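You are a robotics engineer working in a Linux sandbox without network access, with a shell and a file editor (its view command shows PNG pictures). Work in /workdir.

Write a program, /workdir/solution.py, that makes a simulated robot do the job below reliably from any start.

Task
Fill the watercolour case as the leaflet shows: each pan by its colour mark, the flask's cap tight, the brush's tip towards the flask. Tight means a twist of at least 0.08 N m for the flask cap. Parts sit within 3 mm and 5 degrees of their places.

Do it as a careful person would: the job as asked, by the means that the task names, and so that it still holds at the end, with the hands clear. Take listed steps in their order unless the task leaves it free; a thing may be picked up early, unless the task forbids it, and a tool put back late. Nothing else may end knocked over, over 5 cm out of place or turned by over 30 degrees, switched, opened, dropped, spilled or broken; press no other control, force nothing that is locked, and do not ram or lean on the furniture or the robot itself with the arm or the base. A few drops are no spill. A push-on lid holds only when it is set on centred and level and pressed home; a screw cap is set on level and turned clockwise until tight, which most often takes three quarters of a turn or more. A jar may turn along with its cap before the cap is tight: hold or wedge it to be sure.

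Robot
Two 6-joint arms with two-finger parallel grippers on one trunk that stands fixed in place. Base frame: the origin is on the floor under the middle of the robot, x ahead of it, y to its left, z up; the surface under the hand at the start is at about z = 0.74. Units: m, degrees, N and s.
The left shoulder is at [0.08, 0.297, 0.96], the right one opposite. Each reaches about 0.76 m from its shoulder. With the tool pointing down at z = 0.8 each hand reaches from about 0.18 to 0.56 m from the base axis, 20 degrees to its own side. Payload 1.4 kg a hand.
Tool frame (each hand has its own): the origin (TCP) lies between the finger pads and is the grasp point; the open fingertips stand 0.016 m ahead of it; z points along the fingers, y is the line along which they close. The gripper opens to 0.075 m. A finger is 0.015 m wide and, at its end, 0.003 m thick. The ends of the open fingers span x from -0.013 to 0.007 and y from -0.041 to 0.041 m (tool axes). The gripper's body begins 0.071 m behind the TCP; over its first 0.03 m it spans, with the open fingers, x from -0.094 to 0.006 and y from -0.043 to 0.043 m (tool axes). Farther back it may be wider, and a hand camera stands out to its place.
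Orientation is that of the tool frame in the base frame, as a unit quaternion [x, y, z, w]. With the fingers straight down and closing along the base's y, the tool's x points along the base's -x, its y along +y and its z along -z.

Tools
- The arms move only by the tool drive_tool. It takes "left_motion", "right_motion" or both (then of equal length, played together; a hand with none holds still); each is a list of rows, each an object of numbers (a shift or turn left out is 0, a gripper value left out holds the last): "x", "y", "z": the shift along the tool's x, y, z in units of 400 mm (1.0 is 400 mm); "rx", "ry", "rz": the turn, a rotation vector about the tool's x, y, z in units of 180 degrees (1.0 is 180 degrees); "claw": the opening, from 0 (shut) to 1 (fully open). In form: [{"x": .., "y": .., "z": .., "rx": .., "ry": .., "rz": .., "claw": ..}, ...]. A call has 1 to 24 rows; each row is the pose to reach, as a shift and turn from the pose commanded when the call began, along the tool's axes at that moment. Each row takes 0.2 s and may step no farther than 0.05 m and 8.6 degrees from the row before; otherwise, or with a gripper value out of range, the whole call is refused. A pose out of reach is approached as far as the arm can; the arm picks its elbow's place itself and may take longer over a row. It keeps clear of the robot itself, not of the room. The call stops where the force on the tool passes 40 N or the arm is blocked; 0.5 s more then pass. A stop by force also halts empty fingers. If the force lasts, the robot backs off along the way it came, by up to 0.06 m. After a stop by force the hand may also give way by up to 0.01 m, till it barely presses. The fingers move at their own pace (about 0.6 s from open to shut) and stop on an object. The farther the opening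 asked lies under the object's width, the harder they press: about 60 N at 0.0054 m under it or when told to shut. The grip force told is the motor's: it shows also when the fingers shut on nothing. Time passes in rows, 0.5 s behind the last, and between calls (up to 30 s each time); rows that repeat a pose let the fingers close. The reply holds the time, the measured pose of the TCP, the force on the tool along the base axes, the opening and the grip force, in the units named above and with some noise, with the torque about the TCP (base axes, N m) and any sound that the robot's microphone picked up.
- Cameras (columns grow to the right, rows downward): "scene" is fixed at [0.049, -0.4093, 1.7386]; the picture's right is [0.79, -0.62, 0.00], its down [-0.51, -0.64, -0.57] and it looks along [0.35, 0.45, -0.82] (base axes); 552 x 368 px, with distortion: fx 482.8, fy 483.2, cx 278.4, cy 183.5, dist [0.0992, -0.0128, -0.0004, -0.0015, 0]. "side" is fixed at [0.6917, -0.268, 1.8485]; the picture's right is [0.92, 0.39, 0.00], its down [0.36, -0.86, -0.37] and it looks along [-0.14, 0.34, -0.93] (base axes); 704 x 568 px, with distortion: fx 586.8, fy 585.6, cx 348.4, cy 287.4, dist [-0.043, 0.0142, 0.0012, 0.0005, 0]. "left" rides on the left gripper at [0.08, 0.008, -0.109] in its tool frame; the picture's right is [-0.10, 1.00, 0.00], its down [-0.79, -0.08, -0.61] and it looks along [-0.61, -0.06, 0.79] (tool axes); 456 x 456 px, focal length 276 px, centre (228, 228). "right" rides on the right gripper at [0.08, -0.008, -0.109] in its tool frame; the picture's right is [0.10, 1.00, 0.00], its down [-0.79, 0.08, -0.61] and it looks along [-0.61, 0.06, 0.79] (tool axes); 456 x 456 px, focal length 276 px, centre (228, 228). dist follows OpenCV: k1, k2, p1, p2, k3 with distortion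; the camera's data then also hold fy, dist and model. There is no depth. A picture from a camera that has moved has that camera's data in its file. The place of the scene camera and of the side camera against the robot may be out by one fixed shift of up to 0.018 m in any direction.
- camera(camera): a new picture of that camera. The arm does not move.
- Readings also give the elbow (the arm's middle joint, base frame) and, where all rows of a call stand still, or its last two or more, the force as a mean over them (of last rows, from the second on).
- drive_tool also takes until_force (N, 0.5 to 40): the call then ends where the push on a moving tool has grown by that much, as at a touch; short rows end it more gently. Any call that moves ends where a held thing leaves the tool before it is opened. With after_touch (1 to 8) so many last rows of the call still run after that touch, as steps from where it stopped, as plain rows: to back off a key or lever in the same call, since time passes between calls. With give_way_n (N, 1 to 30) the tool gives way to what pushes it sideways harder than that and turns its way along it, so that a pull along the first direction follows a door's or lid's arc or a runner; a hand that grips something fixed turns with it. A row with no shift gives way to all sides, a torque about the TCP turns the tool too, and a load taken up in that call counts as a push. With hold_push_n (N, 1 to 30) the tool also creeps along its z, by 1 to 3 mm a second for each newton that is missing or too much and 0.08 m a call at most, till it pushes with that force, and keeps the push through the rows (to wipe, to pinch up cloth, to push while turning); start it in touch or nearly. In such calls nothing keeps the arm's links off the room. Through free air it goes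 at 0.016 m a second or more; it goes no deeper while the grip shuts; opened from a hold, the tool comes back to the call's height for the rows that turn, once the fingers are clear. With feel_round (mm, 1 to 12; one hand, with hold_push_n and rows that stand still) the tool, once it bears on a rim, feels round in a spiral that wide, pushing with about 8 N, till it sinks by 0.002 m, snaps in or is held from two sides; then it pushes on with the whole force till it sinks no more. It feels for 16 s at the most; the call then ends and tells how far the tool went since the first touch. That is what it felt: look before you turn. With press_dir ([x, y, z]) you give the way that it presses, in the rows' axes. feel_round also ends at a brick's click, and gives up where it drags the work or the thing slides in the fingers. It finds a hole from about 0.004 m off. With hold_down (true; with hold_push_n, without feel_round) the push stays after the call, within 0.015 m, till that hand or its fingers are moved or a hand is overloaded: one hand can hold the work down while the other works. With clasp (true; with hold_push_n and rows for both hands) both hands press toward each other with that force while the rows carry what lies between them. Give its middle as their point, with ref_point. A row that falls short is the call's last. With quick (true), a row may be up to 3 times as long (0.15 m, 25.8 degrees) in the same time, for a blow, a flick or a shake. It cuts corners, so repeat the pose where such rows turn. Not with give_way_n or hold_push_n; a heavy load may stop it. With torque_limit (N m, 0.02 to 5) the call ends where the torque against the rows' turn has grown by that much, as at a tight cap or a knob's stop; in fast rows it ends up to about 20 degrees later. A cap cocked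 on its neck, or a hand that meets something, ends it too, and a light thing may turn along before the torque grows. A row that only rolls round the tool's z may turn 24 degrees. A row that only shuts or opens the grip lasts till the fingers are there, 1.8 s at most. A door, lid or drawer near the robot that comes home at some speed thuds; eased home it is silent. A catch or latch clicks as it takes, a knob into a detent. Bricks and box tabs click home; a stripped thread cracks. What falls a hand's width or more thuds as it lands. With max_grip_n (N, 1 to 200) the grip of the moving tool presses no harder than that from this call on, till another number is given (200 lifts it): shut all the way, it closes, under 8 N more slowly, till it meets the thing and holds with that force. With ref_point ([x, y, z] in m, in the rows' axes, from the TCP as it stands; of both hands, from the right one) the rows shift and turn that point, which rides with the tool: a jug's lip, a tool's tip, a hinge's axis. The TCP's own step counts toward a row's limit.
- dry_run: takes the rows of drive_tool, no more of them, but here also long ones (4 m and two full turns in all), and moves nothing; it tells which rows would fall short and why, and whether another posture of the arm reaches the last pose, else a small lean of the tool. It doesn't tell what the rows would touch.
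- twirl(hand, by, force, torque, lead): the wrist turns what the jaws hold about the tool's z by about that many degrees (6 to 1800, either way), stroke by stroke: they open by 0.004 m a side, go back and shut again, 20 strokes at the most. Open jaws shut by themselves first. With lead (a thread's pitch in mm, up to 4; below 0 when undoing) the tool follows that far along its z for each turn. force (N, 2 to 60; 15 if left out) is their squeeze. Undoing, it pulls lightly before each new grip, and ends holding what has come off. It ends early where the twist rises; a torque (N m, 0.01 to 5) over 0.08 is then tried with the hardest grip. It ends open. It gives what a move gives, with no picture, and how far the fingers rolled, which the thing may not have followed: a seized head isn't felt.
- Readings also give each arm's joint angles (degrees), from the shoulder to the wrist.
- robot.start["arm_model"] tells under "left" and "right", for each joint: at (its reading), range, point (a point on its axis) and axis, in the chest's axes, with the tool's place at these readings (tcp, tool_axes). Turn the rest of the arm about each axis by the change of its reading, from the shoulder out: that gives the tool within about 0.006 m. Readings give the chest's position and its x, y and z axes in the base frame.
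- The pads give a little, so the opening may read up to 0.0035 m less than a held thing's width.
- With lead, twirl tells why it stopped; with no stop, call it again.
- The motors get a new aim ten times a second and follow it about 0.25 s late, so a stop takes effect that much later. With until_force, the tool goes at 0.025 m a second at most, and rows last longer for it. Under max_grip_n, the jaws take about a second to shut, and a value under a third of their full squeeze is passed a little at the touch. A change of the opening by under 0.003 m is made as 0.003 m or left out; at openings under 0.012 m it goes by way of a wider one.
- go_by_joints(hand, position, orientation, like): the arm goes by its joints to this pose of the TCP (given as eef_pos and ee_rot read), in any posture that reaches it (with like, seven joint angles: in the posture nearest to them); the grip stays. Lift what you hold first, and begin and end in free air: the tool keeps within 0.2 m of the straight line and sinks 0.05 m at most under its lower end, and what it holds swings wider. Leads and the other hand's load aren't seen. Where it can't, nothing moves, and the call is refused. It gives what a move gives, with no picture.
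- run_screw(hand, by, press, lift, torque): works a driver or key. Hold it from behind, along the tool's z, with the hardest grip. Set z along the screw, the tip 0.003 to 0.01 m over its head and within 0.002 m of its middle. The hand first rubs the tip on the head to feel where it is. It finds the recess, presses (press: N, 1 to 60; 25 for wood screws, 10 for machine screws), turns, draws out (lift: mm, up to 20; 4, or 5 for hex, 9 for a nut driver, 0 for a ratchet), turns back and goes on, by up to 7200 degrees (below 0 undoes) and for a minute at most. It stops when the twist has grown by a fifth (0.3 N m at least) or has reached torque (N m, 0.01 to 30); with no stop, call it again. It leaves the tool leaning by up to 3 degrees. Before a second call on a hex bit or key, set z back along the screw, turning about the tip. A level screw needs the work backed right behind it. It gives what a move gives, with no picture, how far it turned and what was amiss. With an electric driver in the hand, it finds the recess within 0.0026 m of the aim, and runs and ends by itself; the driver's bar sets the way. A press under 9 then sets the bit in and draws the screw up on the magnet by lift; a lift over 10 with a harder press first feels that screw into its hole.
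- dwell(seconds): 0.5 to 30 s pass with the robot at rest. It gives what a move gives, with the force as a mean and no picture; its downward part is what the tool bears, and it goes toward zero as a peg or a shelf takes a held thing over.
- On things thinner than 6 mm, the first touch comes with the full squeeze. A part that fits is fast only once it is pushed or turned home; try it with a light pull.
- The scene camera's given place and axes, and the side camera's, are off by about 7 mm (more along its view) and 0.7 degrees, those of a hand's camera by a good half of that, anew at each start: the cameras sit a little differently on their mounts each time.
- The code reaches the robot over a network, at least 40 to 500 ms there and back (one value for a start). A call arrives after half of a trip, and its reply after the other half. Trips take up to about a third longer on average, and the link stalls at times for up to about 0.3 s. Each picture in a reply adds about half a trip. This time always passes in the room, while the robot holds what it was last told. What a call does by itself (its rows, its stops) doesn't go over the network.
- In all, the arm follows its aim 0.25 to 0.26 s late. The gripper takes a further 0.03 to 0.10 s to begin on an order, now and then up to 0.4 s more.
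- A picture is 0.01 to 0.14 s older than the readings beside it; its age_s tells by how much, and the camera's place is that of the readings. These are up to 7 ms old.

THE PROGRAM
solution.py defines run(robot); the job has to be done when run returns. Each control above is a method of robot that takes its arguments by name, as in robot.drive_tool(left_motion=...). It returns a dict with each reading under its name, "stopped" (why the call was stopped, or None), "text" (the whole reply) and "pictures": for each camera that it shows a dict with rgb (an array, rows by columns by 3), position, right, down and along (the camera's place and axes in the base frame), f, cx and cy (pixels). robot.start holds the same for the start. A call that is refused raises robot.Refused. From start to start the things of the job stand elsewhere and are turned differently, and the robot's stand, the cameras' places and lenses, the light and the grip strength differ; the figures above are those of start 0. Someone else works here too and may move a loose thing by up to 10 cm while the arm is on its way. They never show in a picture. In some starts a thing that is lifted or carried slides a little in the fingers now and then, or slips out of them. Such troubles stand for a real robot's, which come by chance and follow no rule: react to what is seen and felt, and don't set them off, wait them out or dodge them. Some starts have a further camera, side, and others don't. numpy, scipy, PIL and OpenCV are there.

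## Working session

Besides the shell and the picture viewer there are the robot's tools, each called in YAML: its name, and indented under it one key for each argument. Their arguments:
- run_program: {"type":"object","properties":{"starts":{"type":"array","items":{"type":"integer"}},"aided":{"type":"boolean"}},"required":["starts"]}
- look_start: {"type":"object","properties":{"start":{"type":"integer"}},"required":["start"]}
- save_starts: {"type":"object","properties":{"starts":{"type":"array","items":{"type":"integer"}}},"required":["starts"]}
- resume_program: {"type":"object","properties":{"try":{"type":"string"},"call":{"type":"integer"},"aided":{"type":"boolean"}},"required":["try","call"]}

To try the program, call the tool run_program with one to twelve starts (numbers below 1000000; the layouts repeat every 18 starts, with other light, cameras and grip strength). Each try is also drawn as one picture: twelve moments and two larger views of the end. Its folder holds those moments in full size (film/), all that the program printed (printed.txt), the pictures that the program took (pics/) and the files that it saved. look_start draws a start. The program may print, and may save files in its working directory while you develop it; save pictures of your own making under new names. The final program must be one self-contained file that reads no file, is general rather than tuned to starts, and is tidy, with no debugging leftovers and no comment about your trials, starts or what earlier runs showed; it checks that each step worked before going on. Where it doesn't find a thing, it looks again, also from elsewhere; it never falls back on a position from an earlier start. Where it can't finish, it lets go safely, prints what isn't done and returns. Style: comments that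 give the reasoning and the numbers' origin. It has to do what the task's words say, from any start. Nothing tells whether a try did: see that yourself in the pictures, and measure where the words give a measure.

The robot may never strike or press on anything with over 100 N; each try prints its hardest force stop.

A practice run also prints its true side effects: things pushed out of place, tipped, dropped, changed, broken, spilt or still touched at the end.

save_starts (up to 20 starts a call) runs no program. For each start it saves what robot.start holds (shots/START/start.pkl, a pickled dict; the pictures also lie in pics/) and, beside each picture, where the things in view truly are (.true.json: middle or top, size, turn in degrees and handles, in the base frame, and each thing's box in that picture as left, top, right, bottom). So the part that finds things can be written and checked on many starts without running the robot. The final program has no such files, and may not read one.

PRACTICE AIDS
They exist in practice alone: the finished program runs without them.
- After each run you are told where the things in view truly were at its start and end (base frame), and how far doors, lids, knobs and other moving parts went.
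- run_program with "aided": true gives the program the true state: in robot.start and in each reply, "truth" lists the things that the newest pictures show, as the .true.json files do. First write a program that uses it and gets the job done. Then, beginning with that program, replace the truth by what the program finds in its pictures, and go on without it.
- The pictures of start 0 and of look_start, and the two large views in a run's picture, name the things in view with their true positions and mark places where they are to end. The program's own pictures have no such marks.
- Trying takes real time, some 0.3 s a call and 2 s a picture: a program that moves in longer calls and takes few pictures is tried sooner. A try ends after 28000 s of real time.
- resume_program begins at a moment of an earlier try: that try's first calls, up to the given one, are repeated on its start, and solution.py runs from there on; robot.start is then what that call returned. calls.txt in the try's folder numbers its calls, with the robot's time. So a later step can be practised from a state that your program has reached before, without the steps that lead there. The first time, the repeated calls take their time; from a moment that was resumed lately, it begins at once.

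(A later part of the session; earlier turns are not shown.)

resume_program:
  try: "022_start102"
  call: 538
  aided: true

```text
start 102: the program ran to its end; ended at 1036 s after 110 calls; force stops 0; side effects: none; picture: runs/026_start102/film.png
truly, at the start (base frame, m): watercolour case middle [0.528, 0.024, 0.752], turned 6.0 degrees; pan insert middle [0.592, 0.222, 0.751], turned 0.0 degrees; paint pan middle [0.541, -0.201, 0.747], turned -59.0 degrees; paint pan middle [0.484, 0.366, 0.747], turned -102.0 degrees; paint pan middle [0.33, 0.382, 0.747], turned -53.0 degrees; paint pan middle [0.441, -0.316, 0.747], turned 160.0 degrees; paint pan middle [0.432, 0.153, 0.747], turned 125.0 degrees; paint pan middle [0.362, -0.142, 0.747], turned -146.0 degrees; paint pan middle [0.412, -0.207, 0.747], turned 110.0 degrees; paint pan middle [0.363, 0.297, 0.747], turned 29.0 degrees; water flask middle [0.493, -0.115, 0.764], turned -83.0 degrees; wash brush middle [0.615, -0.193, 0.757], turned -63.0 degrees; flask cap middle [0.562, -0.307, 0.747], turned -80.0 degrees
truly, at the end (base frame, m): watercolour case middle [0.385, -0.033, 0.752], turned -62.0 degrees; pan insert middle [0.386, 0.002, 0.763], turned -62.0 degrees; paint pan middle [0.383, 0.061, 0.759], turned -62.0 degrees; paint pan middle [0.4, 0.029, 0.759], turned -62.0 degrees; paint pan middle [0.417, -0.002, 0.759], turned -62.0 degrees; paint pan middle [0.434, -0.034, 0.759], turned 118.0 degrees; paint pan middle [0.339, 0.038, 0.759], turned 118.0 degrees; paint pan middle [0.356, 0.006, 0.759], turned 118.0 degrees; paint pan middle [0.373, -0.025, 0.759], turned 118.0 degrees; paint pan middle [0.389, -0.057, 0.759], turned 118.0 degrees; water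 flask middle [0.453, -0.097, 0.776], turned 27.0 degrees; wash brush middle [0.615, -0.193, 0.757], turned -63.0 degrees; flask cap middle [0.453, -0.097, 0.797], turned 129.0 degrees; brush rest middle [0.612, -0.185, 0.748], turned -63.0 degrees; leaflet middle [0.859, 0.02, 0.873], turned -84.0 degrees
9619571 28 36 0.00494250173271471
 575     tip_on <cap right w29 lean0 c0.9 gap27.3> (448.9,-94.5,50.7,-152.0) 2 = True [-0.8 -0.3  4.1 -0.1  0.1 -0.1]
 575    > tighten
 577      settle right (448.9,-93.7,71.7,0.0) = 1.3m [ 0.1 -0.6 -1.1]
   stroke True 0.04 0.07 0.0278 [-1.4  0.8  2.9 -0.2 -0.3  0. ]
 581      settle right (448.9,-93.7,71.7,0.0) = 1.3m [ 1.1 -0.7 -0. ]
   stroke True 0.02 0.04 0.0281 [ 0.1  1.2  2.3  0.  -0.4 -0.2]
 585      settle right (448.9,-93.7,71.7,0.0) = 1.3m [ 0.8 -0.6 -0.8]
   stroke True 0.04 0.04 0.0281 [ 0.1  1.1  3.8 -0.1 -0.2 -0.2]
 592      settle right (448.9,-93.7,71.7,0.0) = 1.6m [ 1.1 -0.1  1.3]
   stroke True 0.02 0.08 0.0281 [-0.4  1.1 -0.1 -0.3 -0.3 -0.2]
 599      settle right (448.9,-93.7,71.7,0.0) = 1.3m [-1.1 -0.4  0.3]
   stroke True 0.06 0.03 0.0281 [-0.5  0.9  1.3 -0.3 -0.2 -0.2]
 605      settle right (448.9,-93.7,71.7,0.0) = 1.3m [-0.4 -0.8 -1. ]
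   stroke True 0.02 0.03 0.0281 [-0.1  1.1  2.4 -0.2 -0.1 -0.2]
 612      settle right (448.9,-93.7,71.7,0.0) = 2.5m [-1.7 -1.  -1.5]
   stroke True 0.01 0.02 0.0281 [-0.4  1.2  0.2 -0.6 -0.1  0. ]
 619      settle right (448.9,-93.7,71.7,0.0) = 1.5m [-1.2 -0.9 -0.3]
   stroke True 0.03 0.11 0.0278 [ 0.2  1.   0.1 -0.2  0.1 -0.9]
 626      settle right (448.9,-93.7,71.7,0.0) = 4.4m [1.8 1.  3.8]
 627     STOPPED drive_tool stopped in row 1 (right hand): the held thing left the tool; the commanded pose is now the measured one
 631      see_base p8 (88.0,30.0,-689.6,0.0) = True (382.1,-31.8,-0.3,-61.8)true(385,-33,0,-62,t0)
 631      sits p8 cap = True fit35/0.88 [0.2 0.1 0.1 0.  0.  0. ] true(453,-97,50,147,t0)
 631    < tighten = False 
 631   < put_in = False 
 631  < install = False 
 633   view_case right = True (382.4,-31.1,0.0,-61.7)true(385,-33,0,-62,t0)
 633  > tighten
 635    see_base p10 (88.0,30.0,-689.6,0.0) = True (382.4,-32.1,0.0,-62.1)true(385,-33,0,-62,t0)
 639    settle right (450.2,-95.8,71.4,0.0) = 0.8m [ 0.1 -0.6 -0.5]
 641   STOPPED drive_tool stopped in row 6 (right hand): the torque grew by the amount asked; the commanded pose is now the measured one
   stroke False 0.05 0.04 0.0273 [ -0.7   0.3   0.9  -0.3  -0.5 -67.7]
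   nudge 0.2 0.0273
   nudge 0.36 0.0273
 648    see_base p11 (88.0,30.0,-689.6,0.0) = True (382.0,-31.8,0.0,-62.0)true(385,-33,0,-62,t0)
 648    sits p11 cap = True fit36/0.86 [ 0.1  0.1 -0.1 -0.2 -0.   0. ] true(453,-97,50,129,t0)
 648  < tighten = True 
 648 < achieve = True 
 648 CHECKPOINT achieve ('cap',) t=1035.6 cpu=2
```

```bash
cd /workdir; grep -v settle runs/026_start102/printed.txt | cut -c1-170 | head -70
```

```text
 538 > achieve cap
 538  > install cap
 538   > pick cap 
 540     see p0 cap 20.0m 209.4m = True (559.3,-307.1,-0.1,0.1)true(562,-307,0,-80,t0)
 542     close_on <cap right w29 lean0 c0.9 gap27.3> = True 
 543     see_held <cap right w29 lean0 c0.9 gap27.3> p1 [0. 0. 0.] = True [0.7 0.7 0.7 0.2 0.1 0. ]
 544   < pick = <cap right w29 lean0 c0.9 gap27.3> 
 544   > put_in <cap right w29 lean0 c0.9 gap27.3>
 546     carry <cap right w29 lean0 c0.9 gap27.3> (450.8,-95.2,78.3,-151.9) = True 
 547     see_held <cap right w29 lean0 c0.9 gap27.3> p2 = True [ 0.   0.2  0.3 -0.4  0.   0. ]
 547     see_base p2 (88.0,30.0,-689.6,-90.0) = True (380.4,-29.8,0.0,-61.9)true(384,-33,0,-62,t0)
 547     aim <cap right w29 lean0 c0.9 gap27.3> (88.0,30.0,-689.6,-90.0) 28.0m = True 
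 555     see_base p3 (88.0,30.0,-727.6,0.0) = True (380.4,-30.2,0.3,-61.9)true(384,-33,0,-62,t0)
   follows 3 0.005287886233923733 38 23 0.008667008726767511
 555     tip_on <cap right w29 lean0 c0.9 gap27.3> (448.3,-93.3,50.4,-151.9) 0 = False [ 0.2  0.5 14.  -0.1 -0.3 -0.1]
 557     see_held <cap right w29 lean0 c0.9 gap27.3> p4 = True [ 0.   0.  -0.1  0.   0.  -0. ]
 557     see_base p4 (88.0,30.0,-689.6,-90.0) = True (380.3,-29.8,-0.0,-61.9)true(384,-33,0,-62,t0)
 557     aim <cap right w29 lean0 c0.9 gap27.3> (88.0,30.0,-689.6,-90.0) 28.0m = True 
 564     see_base p5 (88.0,30.0,-727.6,0.0) = True (381.2,-31.3,0.5,-62.1)true(384,-33,0,-62,t0)
   follows 5 0.004214348724223549 31 19 0.008143895072769247
 564     tip_on <cap right w29 lean0 c0.9 gap27.3> (448.2,-93.3,50.4,-151.9) 1 = False [ 2.  -0.5 12.4 -0.1 -0.7  0. ]
 566     see_held <cap right w29 lean0 c0.9 gap27.3> p6 = True [ 0.   0.  -0.   0.5  0.  -0. ]
 566     see_base p6 (88.0,30.0,-689.6,-90.0) = True (381.1,-30.8,0.3,-62.0)true(384,-33,0,-62,t0)
 566     aim <cap right w29 lean0 c0.9 gap27.3> (88.0,30.0,-689.6,-90.0) 28.0m = True 
 574     see_base p7 (88.0,30.0,-727.6,0.0) = True (380.8,-30.3,0.3,-61.8)true(385,-33,0,-62,t0)
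   follows 7 0.004484268369619571 28 36 0.00494250173271471
 575     tip_on <cap right w29 lean0 c0.9 gap27.3> (448.9,-94.5,50.7,-152.0) 2 = True [-0.8 -0.3  4.1 -0.1  0.1 -0.1]
 575    > tighten
   stroke True 0.04 0.07 0.0278 [-1.4  0.8  2.9 -0.2 -0.3  0. ]
   stroke True 0.02 0.04 0.0281 [ 0.1  1.2  2.3  0.  -0.4 -0.2]
   stroke True 0.04 0.04 0.0281 [ 0.1  1.1  3.8 -0.1 -0.2 -0.2]
   stroke True 0.02 0.08 0.0281 [-0.4  1.1 -0.1 -0.3 -0.3 -0.2]
   stroke True 0.06 0.03 0.0281 [-0.5  0.9  1.3 -0.3 -0.2 -0.2]
   stroke True 0.02 0.03 0.0281 [-0.1  1.1  2.4 -0.2 -0.1 -0.2]
   stroke True 0.01 0.02 0.0281 [-0.4  1.2  0.2 -0.6 -0.1  0. ]
   stroke True 0.03 0.11 0.0278 [ 0.2  1.   0.1 -0.2  0.1 -0.9]
 627     STOPPED drive_tool stopped in row 1 (right hand): the held thing left the tool; the commanded pose is now the measured one
 631      see_base p8 (88.0,30.0,-689.6,0.0) = True (382.1,-31.8,-0.3,-61.8)true(385,-33,0,-62,t0)
 631      sits p8 cap = True fit35/0.88 [0.2 0.1 0.1 0.  0.  0. ] true(453,-97,50,147,t0)
 631    < tighten = False 
 631   < put_in = False 
 631  < install = False 
 633   view_case right = True (382.4,-31.1,0.0,-61.7)true(385,-33,0,-62,t0)
 633  > tighten
 635    see_base p10 (88.0,30.0,-689.6,0.0) = True (382.4,-32.1,0.0,-62.1)true(385,-33,0,-62,t0)
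 641   STOPPED drive_tool stopped in row 6 (right hand): the torque grew by the amount asked; the commanded pose is now the measured one
   stroke False 0.05 0.04 0.0273 [ -0.7   0.3   0.9  -0.3  -0.5 -67.7]
   nudge 0.2 0.0273
   nudge 0.36 0.0273
 648    see_base p11 (88.0,30.0,-689.6,0.0) = True (382.0,-31.8,0.0,-62.0)true(385,-33,0,-62,t0)
 648    sits p11 cap = True fit36/0.86 [ 0.1  0.1 -0.1 -0.2 -0.   0. ] true(453,-97,50,129,t0)
 648  < tighten = True 
 648 < achieve = True 
 648 CHECKPOINT achieve ('cap',) t=1035.6 cpu=2
```

```bash
cd /workdir; wc -l parts/*.py dev/*.py; cat dev/build.sh; cat dev/hooks.py; cat dev/x7.py
```

```text
   147 parts/p1_geom.py
   278 parts/p2_vision.py
   162 parts/p3_models.py
   211 parts/p4_hand.py
   402 parts/p5_find.py
   242 parts/p6_plan.py
   216 parts/p7_job.py
   287 parts/p8_steps.py
    10 dev/a.py
    17 dev/cov.py
    36 dev/drv.py
    10 dev/ed.py
   129 dev/hooks.py
    20 dev/id1.py
    44 dev/id2.py
    10 dev/id3.py
    17 dev/kin0.py
    13 dev/lay.py
  1945 dev/lib.py
    43 dev/m.py
    47 dev/meas1.py
    40 dev/meas2.py
    45 dev/meas3.py
    19 dev/off.py
    38 dev/par.py
    35 dev/simple.py
    18 dev/t1.py
     9 dev/t10.py
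    11 dev/t11.py
    11 dev/t12.py
    12 dev/t13.py
    31 dev/t14.py
    22 dev/t15.py
    15 dev/t16.py
    26 dev/t17.py
    23 dev/t18.py
    30 dev/t19.py
    10 dev/t2.py
    13 dev/t20.py
    16 dev/t21.py
     7 dev/t3.py
    26 dev/t4.py
    31 dev/t5.py
     7 dev/t6.py
    27 dev/t7.py
    42 dev/t8.py
    11 dev/t9.py
    14 dev/x1.py
    14 dev/x2.py
    11 dev/x3.py
    10 dev/x4.py
    12 dev/x5.py
    25 dev/x6.py
     3 dev/x7.py
     5 dev/x8.py
    23 dev/x9.py
  4978 total
cd /workdir/parts; cat p[0-9]*.py > /workdir/dev/lib.py
if [ -n "$1" ]; then cat /workdir/dev/lib.py /workdir/dev/hooks.py /workdir/dev/$1 > /workdir/solution.py; fi


# ======== dev hooks
import pickle, time, sys, json, glob, types
np.set_printoptions(linewidth=200, suppress=True, precision=1)
MD = np.repeat((1e3, 1 / DEG), 3)
PICS = []; STATES = {}; CALLS = [0]; DEPTH = [0]; LAST = {}
class Counted:
    def __init__(self, robot): self.r = robot; self.Refused = robot.Refused; self.start = robot.start
    def __getattr__(self, name):
        f = getattr(self.r, name)
        def g(**k):
            r = f(**k); CALLS[0] += 1
            if r.get('truth'): LAST['truth'] = r['truth']
            if r.get('t'): LAST['t'] = r['t']
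            if r.get('stopped'): say('STOPPED', name, r['stopped'])
            if name in ('twirl',): say([l for l in r['text'].split('\n') if not l.startswith(('left', 'right', 'chest'))], {k: v for k, v in r.items() if k not in ('text', 'truth', 'pictures') and not k.startswith(('left', 'right', 'chest'))})
            return r
        return g
def say(*a): print(f"{CALLS[0]:4d} " + ' ' * DEPTH[0] + ' '.join(str(x) for x in a))
def fp(T): return f'({T[0,3]*1e3:.1f},{T[1,3]*1e3:.1f},{T[2,3]*1e3-740:.1f},{yaw_of(T)/DEG:.1f})'
def fmt(x):
    if isinstance(x, Hold): return f'<{x.name} {x.hand.side} w{x.width*1e3:.0f} lean{np.degrees(np.arccos(np.clip(-x.taken[2,2],-1,1))):.0f} c{x.cost:.1f} gap{x.hand.gap*1e3:.1f}>'
    if isinstance(x, Hand): return x.side
    if isinstance(x, Picture): return f'p{x.number}'
    if isinstance(x, Fit): return f'fit{x.count}/{x.share:.2f}'
    if isinstance(x, np.ndarray): return fp(x) if x.shape == (4, 4) else (f'way{len(x)}{fp(x[-1])}' if x.ndim == 3 else str(x))
    if isinstance(x, (float, np.floating)): return f'{x*1e3:.1f}m'
    if isinstance(x, (list, tuple)): return '[' + ','.join(fmt(y) for y in x[:6] if not (isinstance(y, np.ndarray) and y.ndim == 2 and y.shape != (4, 4))) + ']'
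    if callable(x): return ''
    return str(x)
def trace(cls, name, enter=False, after=None):
    f = getattr(cls, name)
    def g(self, *a, **k):
        if enter: say('>', name, *map(fmt, a)); DEPTH[0] += 1
        old = a[0].grasp if name == 'see_held' else None
        try: r = f(self, *a, **k)
        finally:
            if enter: DEPTH[0] -= 1
        extra = to_vec(a[0].grasp @ inv(old)) * MD if old is not None else (after(self, a, r) if after else '')
        say('<' if enter else '', name, *([] if enter else map(fmt, a)), '=', fmt(r), extra)
        return r
    setattr(cls, name, g)
_look = Hand.look
def _logged_look(self):
    p = _look(self)
    PICS.append(p); p.number = len(PICS) - 1; p.gap = self.gap; p.values = self.calibration.values; p.fingers = bool(self.calibration.fingers)
    p.at = dict(LAST['job'].at) if 'job' in LAST else None; p.placed = set(LAST['job'].placed) if 'job' in LAST else None; p.truth = LAST.pop('truth', None); p.mask = p.clear.copy()
    return p
Hand.look = _logged_look
def checkpoint(job, tag):
    rs = [h.robot for h in job.hands]
    for h in job.hands: h.robot = None; h.reply = {k: v for k, v in h.reply.items() if k not in ('pictures', 'truth')}
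    STATES[CALLS[0]] = pickle.dumps(dict(job=plain(job), calls=CALLS[0]))
    for h, r in zip(job.hands, rs): h.robot = r
    say('CHECKPOINT', tag)
def plain(o):
    if isinstance(o, (Scene, Hand, Calibration, Fit)): return ('OBJ', type(o).__name__, {k: plain(v) for k, v in o.__dict__.items() if k != 'robot'})
    if isinstance(o, list): return [plain(x) for x in o]
    if isinstance(o, tuple): return tuple(plain(x) for x in o)
    return o
def unplain(o):
    if isinstance(o, tuple) and len(o) == 3 and isinstance(o[0], str) and o[0] == 'OBJ':
        x = object.__new__(globals()['Job' if o[1] in ('Handler', 'Job') and 'Job' in globals() else o[1]]); x.__dict__.update({k: unplain(v) for k, v in o[2].items()}); return x
    if isinstance(o, list): return [unplain(x) for x in o]
    if isinstance(o, tuple): return tuple(unplain(x) for x in o)
    return o
def restore(robot, run, call):
    D = pickle.loads(pickle.load(open(glob.glob(f'/workdir/runs/{run}*/states.pkl')[0], 'rb'))[call])
    job = unplain(D['job']); CALLS[0] = call
    for h in job.hands:
        h.robot = robot; c = h.calibration
        if len(c.values) == 13: c.values = np.r_[c.values[:12], 0, 0, c.values[12], 0, 0]
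    job.__dict__.setdefault('fallen', set()); job.places['cap'] = shift(*SOCKET, FLOOR + SHOULDER)
    job.robot = robot; LAST['job'] = job
    return job
def dump(extra=None):
    pickle.dump(STATES, open('states.pkl', 'wb'))
    pickle.dump(dict(extra=extra, pics=[dict(rgb=p.raw, given=p.given, q=p.q, side=p.calibration.side, gap=p.gap, clear=np.packbits(p.mask), at=p.at, placed=p.placed, truth=p.truth,
        values=p.values, gain=p.calibration.gain, fingers=p.fingers, mount=p.calibration.given_mount) for p in PICS]), open('log.pkl', 'wb'))
def rms(c):
    out = []
    for place in {v[2] for v in c.views}:
        Ts = [c.tool(q) @ c.mount @ f.T for q, f, pl in c.views if pl == place]
        e = np.array([to_vec(inv(flat(*Ts[0][:2, 3], TABLE, yaw_of(Ts[0]))) @ T) for T in Ts]); e[:, [0, 1, 5]] -= e[:, [0, 1, 5]].mean(0); out += list(e)
    return np.sqrt(np.mean(np.square(out), 0)) * MD if out else None
def cal(job):
    for h in job.hands:
        c = h.calibration
        say(h.side, bool(c.fingers), len(c.views), 'off', c.values[:6] / DEG, 'mount', c.values[6:12] * MD, 'base', c.values[12:] * MD[:5], 'rms', rms(c))
def true_of(name):
    t = PICS[-1].truth
    if not t: return ''
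    t = t['things'] if isinstance(t, dict) else t
    at = LAST['job'].at.get(name)
    t = [x for x in t if x['name'].endswith('pan' if name in PAINTS else name)]
    if not t or at is None: return ''
    x = min(t, key=lambda x: norm(np.array(x['centre'][:2]) - at[:2, 3]))
    return f"true({x['centre'][0]*1e3:.0f},{x['centre'][1]*1e3:.0f},{x['foot_top_z'][0]*1e3-740:.0f},{x['yaw']:.0f},t{x['tilt']})"
for n in ('pick', 'set_aside', 'bring_case', 'pull_insert', 'search'): trace(Handler, n, True)
for n in ('see_held', 'close_on', 'case_route', 'carry'): trace(Handler, n)
trace(Handler, 'settle', after=lambda s, a, r: (a[0].pose[:3, 3] - a[1][:3, 3]) * 1e3)
trace(Handler, 'see', after=lambda s, a, r: fp(s.at[a[1]]) + true_of(a[1]))
trace(Handler, 'see_base', after=lambda s, a, r: fp(s.at['case']) + true_of('case'))
trace(Handler, 'view_case', after=lambda s, a, r: fp(s.at['case']) + true_of('case'))
trace(Handler, 'calibrate', after=lambda s, a, r: cal(s))
trace(Handler, 'survey', after=lambda s, a, r: {k: fp(T) for k, T in s.at.items()})
for n in ('install', 'put_in'): trace(Job, n, True)
trace(Job, 'aim')
trace(Job, 'lower', after=lambda s, a, r: to_vec(inv(a[1]) @ a[0].pose) * MD)
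trace(Job, 'tip_in', after=lambda s, a, r: to_vec(inv(a[1]) @ a[0].pose) * MD)
trace(Job, 'sits', after=lambda s, a, r: f"{fmt(s.__dict__.pop('fit', None))} {to_vec(s.__dict__.pop('off', np.eye(4))) * MD} {true_of(a[1])}")
trace(Job, 'tip_on', after=lambda s, a, r: to_vec(inv(a[1]) @ a[0].pose) * MD); trace(Job, 'tighten', True); trace(Job, 'put_back', True); trace(Job, 'achieve', True)
trace(Job, 'see_askew', after=lambda s, a, r: fp(s.at[a[1]]) + f't{tilt_of(s.at[a[1]])/DEG:.0f}' + true_of(a[1]))

trace(Job, 'inspect', True)
for n in ('survey', 'bring_case', 'calibrate', 'achieve'):
    def _wrap(n=n, f=getattr(Job, n)):
        def g(self, *a, **k):
            r = f(self, *a, **k)
            if DEPTH[0] == 0: checkpoint(self, f"{n} {a} t={LAST.get('t')} cpu={time.process_time():.0f}")
            return r
        setattr(Job, n, g)
    _wrap()
_init = Job.__init__
def _logged_init(self, robot):
    _init(self, robot); LAST['job'] = self
Job.__init__ = _logged_init
_run = run
def run(robot):
    try: _run(Counted(robot))
    finally: dump()
```

```bash
cd /workdir; cat parts/p1_geom.py parts/p2_vision.py
```

```text
import copy
import functools
import itertools

import cv2
import numpy as np
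from scipy.optimize import least_squares, linear_sum_assignment
from scipy.spatial.transform import Rotation

MM = 1e-3
DEG = np.pi / 180
UP = np.array([0.0, 0.0, 1.0])


# ---------------------------------------------------------------- poses (4 x 4 matrices)

def pose(R=None, p=(0, 0, 0)):
    T = np.eye(4)
    if R is not None:
        T[:3, :3] = R
    T[:3, 3] = p
    return T


def shift(x=0.0, y=0.0, z=0.0):
    return pose(None, (x, y, z))


def turn(axis, angle):
    """Turn about the x, y or z axis."""
    i, j = {'x': (1, 2), 'y': (2, 0), 'z': (0, 1)}[axis]
    T = np.eye(4)
    T[i, i] = T[j, j] = np.cos(angle)
    T[j, i] = np.sin(angle)
    T[i, j] = -T[j, i]
    return T


def flat(x, y, z, yaw):
    """Pose of a thing that stands level."""
    return shift(x, y, z) @ turn('z', yaw)


def inv(T):
    return pose(T[:3, :3].T, -T[:3, :3].T @ T[:3, 3])


def apply(T, points):
    return np.asarray(points) @ T[:3, :3].T + T[:3, 3]


def from_vec(v):
    """Pose from a shift and a rotation vector."""
    return pose(cv2.Rodrigues(np.array(v[3:6], float))[0], v[:3])


def to_vec(T):
    return np.r_[T[:3, 3], Rotation.from_matrix(T[:3, :3]).as_rotvec()]


def adjoint(T):
    """Turns a small shift and turn in the axes of the frame T into one in the outer axes."""
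    R = T[:3, :3]
    return np.block([[R, np.cross(T[:3, 3], R.T).T], [np.zeros((3, 3)), R]])


def yaw_of(T):
    return np.arctan2(T[1, 0] - T[0, 1], T[0, 0] + T[1, 1])


def tilt_of(T):
    return np.arccos(np.clip(T[2, 2], -1, 1))


def level(T):
    return flat(*T[:3, 3], yaw_of(T))


def wrap(angle, period=2 * np.pi):
    return (angle + period / 2) % period - period / 2


def norm(v):
    return np.linalg.norm(v, axis=-1)


def unit(v):
    v = np.asarray(v, float)
    return v / np.maximum(norm(v), 1e-12)[..., None]


def between(A, B, share):
    """The pose a share of the way from A to B."""
    return A @ from_vec(share * to_vec(inv(A) @ B))


# ---------------------------------------------------------------- the arms' geometry
# Link sizes and joint ranges are those of robot.start["arm_model"]. The six angles are: azimuth,
# shoulder, elbow, wrist pitch, wrist yaw and roll, with the same sense for both arms.

ARM_BASE = {'left': np.array([0.06, 0.3, 0.96]), 'right': np.array([0.06, -0.3, 0.96])}
SHOULDER_OUT, UPPER_ARM, FOREARM, WRIST_LINK = 0.02, 0.264, (0.245, 0.06), 0.074
TCP_OUT, TCP_AHEAD = 0.044, 0.1663       # the TCP from where the last two axes cross
FINGERS_DOWN = pose(np.diag([-1.0, 1.0, -1.0]))
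JOINT_LOW = np.array([-140, -88, 14, -88, -88, -118]) * DEG    # the elbow is straight at 14 degrees
JOINT_HIGH = np.array([140, 118, 175, 88, 88, 118]) * DEG


def joint_frames(side, q):
    """Frames at the six joints and of the tool."""
    links = [pose(None, ARM_BASE[side]) @ turn('z', q[0]),
             shift(SHOULDER_OUT) @ turn('y', q[1]),
             shift(z=UPPER_ARM) @ turn('y', q[2] - np.pi / 2),
             shift(FOREARM[0], 0, FOREARM[1]) @ turn('y', q[3] - np.pi / 2),
             shift(z=-WRIST_LINK) @ turn('x', q[4]),
             turn('z', q[5]),
             shift(-TCP_OUT, 0, -TCP_AHEAD) @ FINGERS_DOWN]
    return list(itertools.accumulate(links, np.matmul))


def forward(side, q):
    return joint_frames(side, q)[-1]


def joints_for(side, T):
    """Joint angles for one tool pose or a stack of them; beyond the arm's length the elbow comes out straight."""
    x, z = T[..., :3, 0], T[..., :3, 2]
    wrist = T[..., :3, 3] - TCP_OUT * x - TCP_AHEAD * z - ARM_BASE[side]
    azimuth = np.arctan2(wrist[..., 1], wrist[..., 0])
    c, s = np.cos(azimuth), np.sin(azimuth)
    wrist_yaw = np.arcsin(np.clip(c * z[..., 1] - s * z[..., 0], -1, 1))
    pitch = np.arctan2(-(c * z[..., 0] + s * z[..., 1]), -z[..., 2])
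    out = np.hypot(wrist[..., 0], wrist[..., 1]) - SHOULDER_OUT + WRIST_LINK * np.sin(pitch)
    up = wrist[..., 2] + WRIST_LINK * np.cos(pitch)
    forearm = np.hypot(*FOREARM)
    bend = np.arccos(np.clip((out ** 2 + up ** 2 - UPPER_ARM ** 2 - forearm ** 2) / (2 * UPPER_ARM * forearm), -1, 1))
    shoulder = np.arctan2(out, up) - np.arctan2(forearm * np.sin(bend), UPPER_ARM + forearm * np.cos(bend))
    elbow = bend + np.arctan2(FOREARM[1], FOREARM[0])
    ahead = np.stack([c * np.cos(pitch), s * np.cos(pitch), -np.sin(pitch)], -1)
    roll = np.arctan2(-(ahead * T[..., :3, 1]).sum(-1), -(ahead * x).sum(-1))
    return np.stack([azimuth, shoulder, elbow, pitch - shoulder - elbow + np.pi, wrist_yaw, roll], -1)


def tool_pose(p, heading, lean=0.0, side_lean=0.0):
    """Fingers down with the camera behind them as seen along heading; lean swings the tips ahead."""
    return flat(*p, heading) @ turn('y', -lean) @ turn('x', side_lean) @ FINGERS_DOWN


# ---------------------------------------------------------------- pictures and edge fitting

# Mixes of red, green and blue in which a thing stands out from what is round it.
CHANNELS = {'red': (1.0, 0.0, 0.0), 'blue': (0.0, 0.25, 0.75),
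            'cold': (-1.0, 0.0, 1.0), 'crimson': (1.0, -1.3, 0.0)}


class Picture:
    """One camera picture with its lens; points are given in the camera's own frame."""

    def __init__(self, data, calibration=None):
        self.raw = np.asarray(data['rgb'])
        axes = np.array([data['right'], data['down'], data['along']], float).T
        self.given = pose(Rotation.from_matrix(axes).as_matrix(), data['position'])
        self.focal = np.array([data['f'], data.get('fy', data['f'])], float)
        self.centre = np.array([data['cx'], data['cy']], float) - 0.5     # pixel middles are whole numbers here
        self.dist = np.array(data.get('dist', np.zeros(5)), float)
        self.clear = np.ones(self.raw.shape[:2], np.uint8)               # 0 where the robot hides the view
        self._channels, self.calibration = {}, calibration
        if calibration:
            self.q = joints_for(calibration.side, self.given @ inv(calibration.given_mount))

    @property
    def T(self):
        """The camera's true pose, as well as it is known by now."""
        return self.calibration.tool(self.q) @ self.calibration.mount

    def rgb(self):
        """Freed of the camera's own brightness and colour cast."""
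        return (self.raw * self.calibration.gain).astype(np.float32)

    def channel(self, name):
        if name not in self._channels:
            self._channels[name] = (self.rgb.min(2) if name == 'white'
                                    else self.rgb @ np.array(CHANNELS[name], np.float32))
        return self._channels[name]

    def project(self, points):
        xy = points[..., :2] / np.maximum(points[..., 2:], 1e-3)
        if self.dist.any():
            k1, k2, p1, p2, k3 = self.dist
            x, y = xy[..., 0], xy[..., 1]
            r2 = np.minimum(x * x + y * y, 1.5)      # the polynomial folds back far outside the picture
            grow = 1 + r2 * (k1 + r2 * (k2 + r2 * k3))
            xy = np.stack([x * grow + 2 * p1 * x * y + p2 * (r2 + 2 * x * x),
                           y * grow + 2 * p2 * x * y + p1 * (r2 + 2 * y * y)], -1)
        return xy * self.focal + self.centre

    def rays(self, pixels):
        pixels = np.asarray(pixels, float)
        xy = (pixels - self.centre) / self.focal
        for _ in range(6 if self.dist.any() else 0):
            xy = xy + (pixels - self.project(np.insert(xy, 2, 1.0, -1))) / self.focal
        return np.insert(xy, 2, 1.0, -1)

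    def sees(self, points, border=3):
        pixels = self.project(points)
        size = np.array(self.clear.shape[::-1])
        inside = (points[..., 2] > 0.02) & (pixels >= border).all(-1) & (pixels <= size - 1 - border).all(-1)
        at = np.clip(np.rint(pixels), 0, size - 1).astype(int)
        return inside & (self.clear[at[..., 1], at[..., 0]] > 0)

    def cover(self, points, margin=2):
        """Mark the outline of a convex body as hidden."""
        hull = cv2.convexHull(np.rint(np.clip(self.project(points), -3000, 3000)).astype(np.int32))
        cv2.fillConvexPoly(self.clear, hull, 0)
        cv2.polylines(self.clear, [hull], True, 0, 2 * margin + 1)

    def without(self, bodies):
        """The same picture with these convex bodies (corners in the base frame) marked as hidden."""
        other, back = copy.copy(self), inv(self.T)
        other.clear = self.clear.copy()
        for corners in bodies:
            if apply(back, corners)[:, 2].min() > 0.02:
                other.cover(apply(back, corners))
        return other

    def colour(self, points):
        """Median colour at those of the points that are in view, or None."""
        points = points[self.sees(points, 1)]
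        return np.median(sample(self.rgb, self.project(points)[None])[0], 0) if len(points) else None


def sample(image, pixels, how=cv2.INTER_LINEAR):
    return cv2.remap(image, np.asarray(pixels, np.float32), None, how, borderMode=cv2.BORDER_REPLICATE)


SIDES = np.array([(1.0, 0, 0), (0, 1.0, 0), (-1.0, 0, 0), (0, -1.0, 0)])


def faces(out, least=0.15):
    """An upright face with this normal shows if the eye is that far in front of it for its height."""
    return out - least * UP


class Edges:
    """Points on a thing's edges, each with the edge's direction, the way to its brighter side, the
    channel in which that holds, the part it belongs to and the sides from which it can be seen."""

    def __init__(self):
        self.rows, self.boxes = [], []

    def point(self, at, along, bright, channel, part, when=()):
        self.rows.append((at, along, np.array(bright, float), channel, part, (*when, UP, UP)[:2]))

    def line(self, a, b, bright, channel, part, when=(), step=3 * MM, trim=1.5 * MM):
        a, b = np.array(a, float), np.array(b, float)
        along, length = unit(b - a), norm(b - a) - 2 * trim
        count = max(2, int(round(length / step)))
        for s in (np.arange(count) + 0.5) / count:
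            self.point(a + along * (trim + s * length), along, bright, channel, part, when)
        return self

    def side(self, centre, half, out, *look, **spacing):
        """That side of a level rectangle which lies towards out."""
        middle, reach = centre + out * (*half, 0), np.cross(UP, out) * (*half, 0)
        return self.line(middle - reach, middle + reach, *look, **spacing)

    def rectangle(self, centre, half, inside_bright, channel, part, **spacing):
        for out in SIDES:
            self.side(centre, half, out, -out if inside_bright else out, channel, part, **spacing)
        return self

    def circle(self, centre, radius, inside_bright, channel, part, count=32, when=lambda out: ()):
        for angle in np.arange(count) * 2 * np.pi / count:
            out = np.array([np.cos(angle), np.sin(angle), 0.0])
            self.point(centre + radius * out, np.cross(UP, out), -out if inside_bright else out, channel, part,
                       when(out))
        return self

    def box(self, centre, half):
        """A solid part that can hide edges."""
        self.boxes.append((np.array(centre, float), np.array(half, float)))
        return self

    def done(self):
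        self.points, self.along, self.bright, self.channels, self.parts, self.when = map(np.array, zip(*self.rows))
        return self

    def above(self, height):
        """Only the edges that still show when the thing is sunk this deep into something."""
        other = Edges()
        other.rows, other.boxes = [row for row in self.rows if row[0][2] > height], self.boxes
        return other.done()

    def unhidden(self, eye):
        """Which points can be seen from eye (in the thing's frame) past the thing's own solid parts."""
        ray = unit(eye - self.points) + 1e-9
        seen = ((self.when * ray[:, None]).sum(-1) > 0).all(1)
        for centre, half in self.boxes:
            a, b = (centre - half - self.points) / ray, (centre + half - self.points) / ray
            enter, leave = np.minimum(a, b).max(1), np.maximum(a, b).min(1)
            seen &= ~((leave > enter) & (leave > 2 * MM))
        return seen


def box_corners(centre, half):
    return np.array(centre) + np.array(list(itertools.product((-1, 1), repeat=3))) * half


def edge_pixels(picture, T, edges):
    """For a thing at T in the camera's frame: the edge points in view, their pixels and their normals."""
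    points = apply(T, edges.points)
    index = np.flatnonzero(picture.sees(points) & edges.unhidden(inv(T)[:3, 3]))
    points = points[index]
    pixels = picture.project(points)
    along = unit(picture.project(points + 0.1 * MM * edges.along[index] @ T[:3, :3].T) - pixels)
    normal = along[:, ::-1] * (1, -1)
    bright = picture.project(points + 0.1 * MM * edges.bright[index] @ T[:3, :3].T) - pixels
    return index, pixels, normal * np.where((bright * normal).sum(1) < 0, -1, 1)[:, None]


def find_steps(picture, channels, pixels, normal, reach):
    """Offset along each normal of the clearest dark-to-bright step within reach pixels, and its slope."""
    offsets = np.arange(-reach - 1.0, reach + 1.01, 0.25)
    line = pixels[:, None] + offsets[:, None] * normal[:, None]
    along = (normal[:, ::-1] * (1, -1))[:, None]
    profile = np.zeros(line.shape[:2], np.float32)
    for name in set(channels):
        rows = channels == name
        for aside in (-1.0, 0.0, 1.0):
            profile[rows] += sample(picture.channel(name), line[rows] + aside * along[rows], cv2.INTER_CUBIC) / 3
    slope = profile[:, 4:] - profile[:, :-4]            # grey levels over one pixel
    offsets, middle = offsets[3:-3], slope[:, 1:-1]
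    peak = (middle >= slope[:, :-2]) & (middle > slope[:, 2:])
    best = np.argmax(np.where(peak, middle, 0) * np.exp(-0.5 * (offsets / reach) ** 2), 1)
    rows = np.arange(len(best))
    low, top, high = slope[rows, best], slope[rows, best + 1], slope[rows, best + 2]
    fine = np.clip(0.5 * (high - low) / np.maximum(2 * top - low - high, 1e-6), -1, 1)
    return offsets[best] + 0.25 * fine, np.where(peak[rows, best], top, 0)


class Fit:
    """A thing's pose T in a camera's frame. count edge points agree with it: that is share of those in
    view, and whole of those that face the camera."""

    def __init__(self, T, information=np.zeros((6, 6)), good=(), parts=(), possible=1):
        self.T, self.information = T, information
        self.count = int(np.sum(good))
        self.share, self.whole = self.count / max(len(good), 1), self.count / possible
        self.parts = {part: (good[parts == part].sum(), (parts == part).sum()) for part in set(parts)}

    def covariance(self):
        """Errors of neighbouring edge points go together, so the formal scatter is doubled and has a floor."""
        return 4 * np.linalg.inv(self.information + np.eye(6)) + np.diag(np.repeat((0.3 * MM, 0.05 * DEG), 3) ** 2)


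def fit_edges(picture, edges, T, sigma, reaches=(6, 4, 2.5, 1.5, 1.5), prior=None, least_slope=4.0):
    """Move the pose T till the model's edges lie on the picture's. sigma tells how far (shift and turn, in
    the thing's axes) the pose may plausibly lie from the prior. Blur and shade make bright things look a
    fraction of a pixel larger or smaller, which must not pass for nearness: that is a seventh unknown."""
    prior, bloom = T if prior is None else prior, 0.0
    stiffness = np.diag(1 / np.square(np.r_[sigma, 0.15]))
    for reach in reaches:
        index, pixels, normal = edge_pixels(picture, T, edges)
        if len(index) < 8:
            return Fit(T)
        offset, slope = find_steps(picture, edges.channels[index], pixels, normal, reach)
        goal, points = pixels + offset[:, None] * normal, edges.points[index]
        trust = np.clip(slope / (4 * least_slope), 0, 1) * (slope > least_slope)
        noise = max(0.25, reach / 4 - 0.15)        # pixels; a quarter pixel is the scatter on a clean edge
        for _ in range(4):
            pixels = picture.project(apply(T, points))
            miss = ((goal - pixels) * normal).sum(1) - bloom
            moves = [np.broadcast_to(e, points.shape) for e in np.eye(3)] + [np.cross(e, points) for e in np.eye(3)]
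            J = np.stack([((picture.project(apply(T, points + 1e-6 * move)) - pixels) * normal).sum(1) / 1e-6
                          for move in moves] + [np.ones(len(points))], 1)
            weight = trust / (1 + (miss / (1.5 * noise)) ** 2) ** 2 / noise ** 2
            information = J.T @ (J * weight[:, None])
            step = np.linalg.solve(information + stiffness,
                                   J.T @ (weight * miss) + stiffness @ np.r_[to_vec(inv(T) @ prior), -bloom])
            T, bloom = T @ from_vec(step[:6]), bloom + step[6]
    good = (slope > least_slope) & (abs(miss) < 0.8)
    information = information[:6, :6] - np.outer(information[6, :6], information[6, :6]) / (information + stiffness)[6, 6]
    return Fit(T, information, good, edges.parts[index], max(edges.unhidden(inv(T)[:3, 3]).sum(), len(index)))


def search_edges(picture, kind, T, span, yaws, keep):
    """The best few poses within span of T in its own plane. The picture is laid out flat at the height of
    the thing's top face, and the slopes in it are matched with that face's edges for each of the yaws."""
    edges, cell = kind.edges, kind.cell
    use = (abs(edges.points[:, 2] - kind.top) < 0.5 * MM) & (edges.bright[:, 2] == 0)
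    points, bright = edges.points[use] / cell, unit(edges.bright[use])
    arm, half = int(norm(points[:, :2]).max()) + 2, int(span / cell) + 1
    ticks = np.arange(-arm - half, arm + half + 1) * cell
    grid = apply(T, np.stack(np.broadcast_arrays(ticks, ticks[:, None], kind.top), -1))
    seen = cv2.erode(picture.sees(grid).astype(np.float32), np.ones((3, 3)))
    if not seen.any():
        return []
    pixels_per_cell = cell * picture.focal[0] / np.median(grid[seen > 0, 2])
    view = sample(cv2.GaussianBlur(picture.channel(kind.channel), (0, 0), max(0.3, 0.4 * pixels_per_cell)),
                  picture.project(grid))
    view = cv2.GaussianBlur(view, (0, 0), 0.7)
    slope = np.dstack([cv2.Sobel(view, cv2.CV_32F, 1, 0), cv2.Sobel(view, cv2.CV_32F, 0, 1)]) / 8
    # Slopes saturate at a few times the pictures' grain, so that the light hardly matters; a point that
    # is in view and finds no slope counts against the pose.
    field = np.dstack([slope / (norm(slope)[..., None] + 4.0), np.full_like(seen, -0.2)]) * seen[..., None]
    size = cv2.getOptimalDFTSize(len(ticks))
    spectra = [cv2.dft(np.pad(layer, (0, size - len(ticks)))) for layer in cv2.split(field)]
    scores = []
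    for yaw in yaws:
        R = turn('z', yaw)[:2, :2]
        at, weight = points[:, :2] @ R.T + arm, np.insert(bright[:, :2] @ R.T, 2, 1.0, 1) / len(points)
        stencil = np.zeros((3, size, size), np.float32)
        for corner in itertools.product((0, 1), repeat=2):
            cells = np.floor(at).astype(int) + corner
            np.add.at(stencil, (slice(None), cells[:, 1], cells[:, 0]), weight.T * np.prod(1 - abs(at - cells), 1))
        product = sum(cv2.mulSpectrums(a, cv2.dft(b), 0, conjB=True) for a, b in zip(spectra, stencil))
        scores.append(cv2.idft(product, flags=cv2.DFT_SCALE | cv2.DFT_REAL_OUTPUT)[:2 * half + 1, :2 * half + 1].copy())
    score, best_yaw = np.max(scores, 0), np.argmax(scores, 0)
    found = []
    while len(found) < keep and score.max() > 0.08:
        row, column = np.unravel_index(score.argmax(), score.shape)
        found.append(T @ flat((column - half) * cell, (row - half) * cell, 0, yaws[best_yaw[row, column]]))
        cv2.circle(score, (int(column), int(row)), int(10 * MM / cell), 0, -1)
    return found
```

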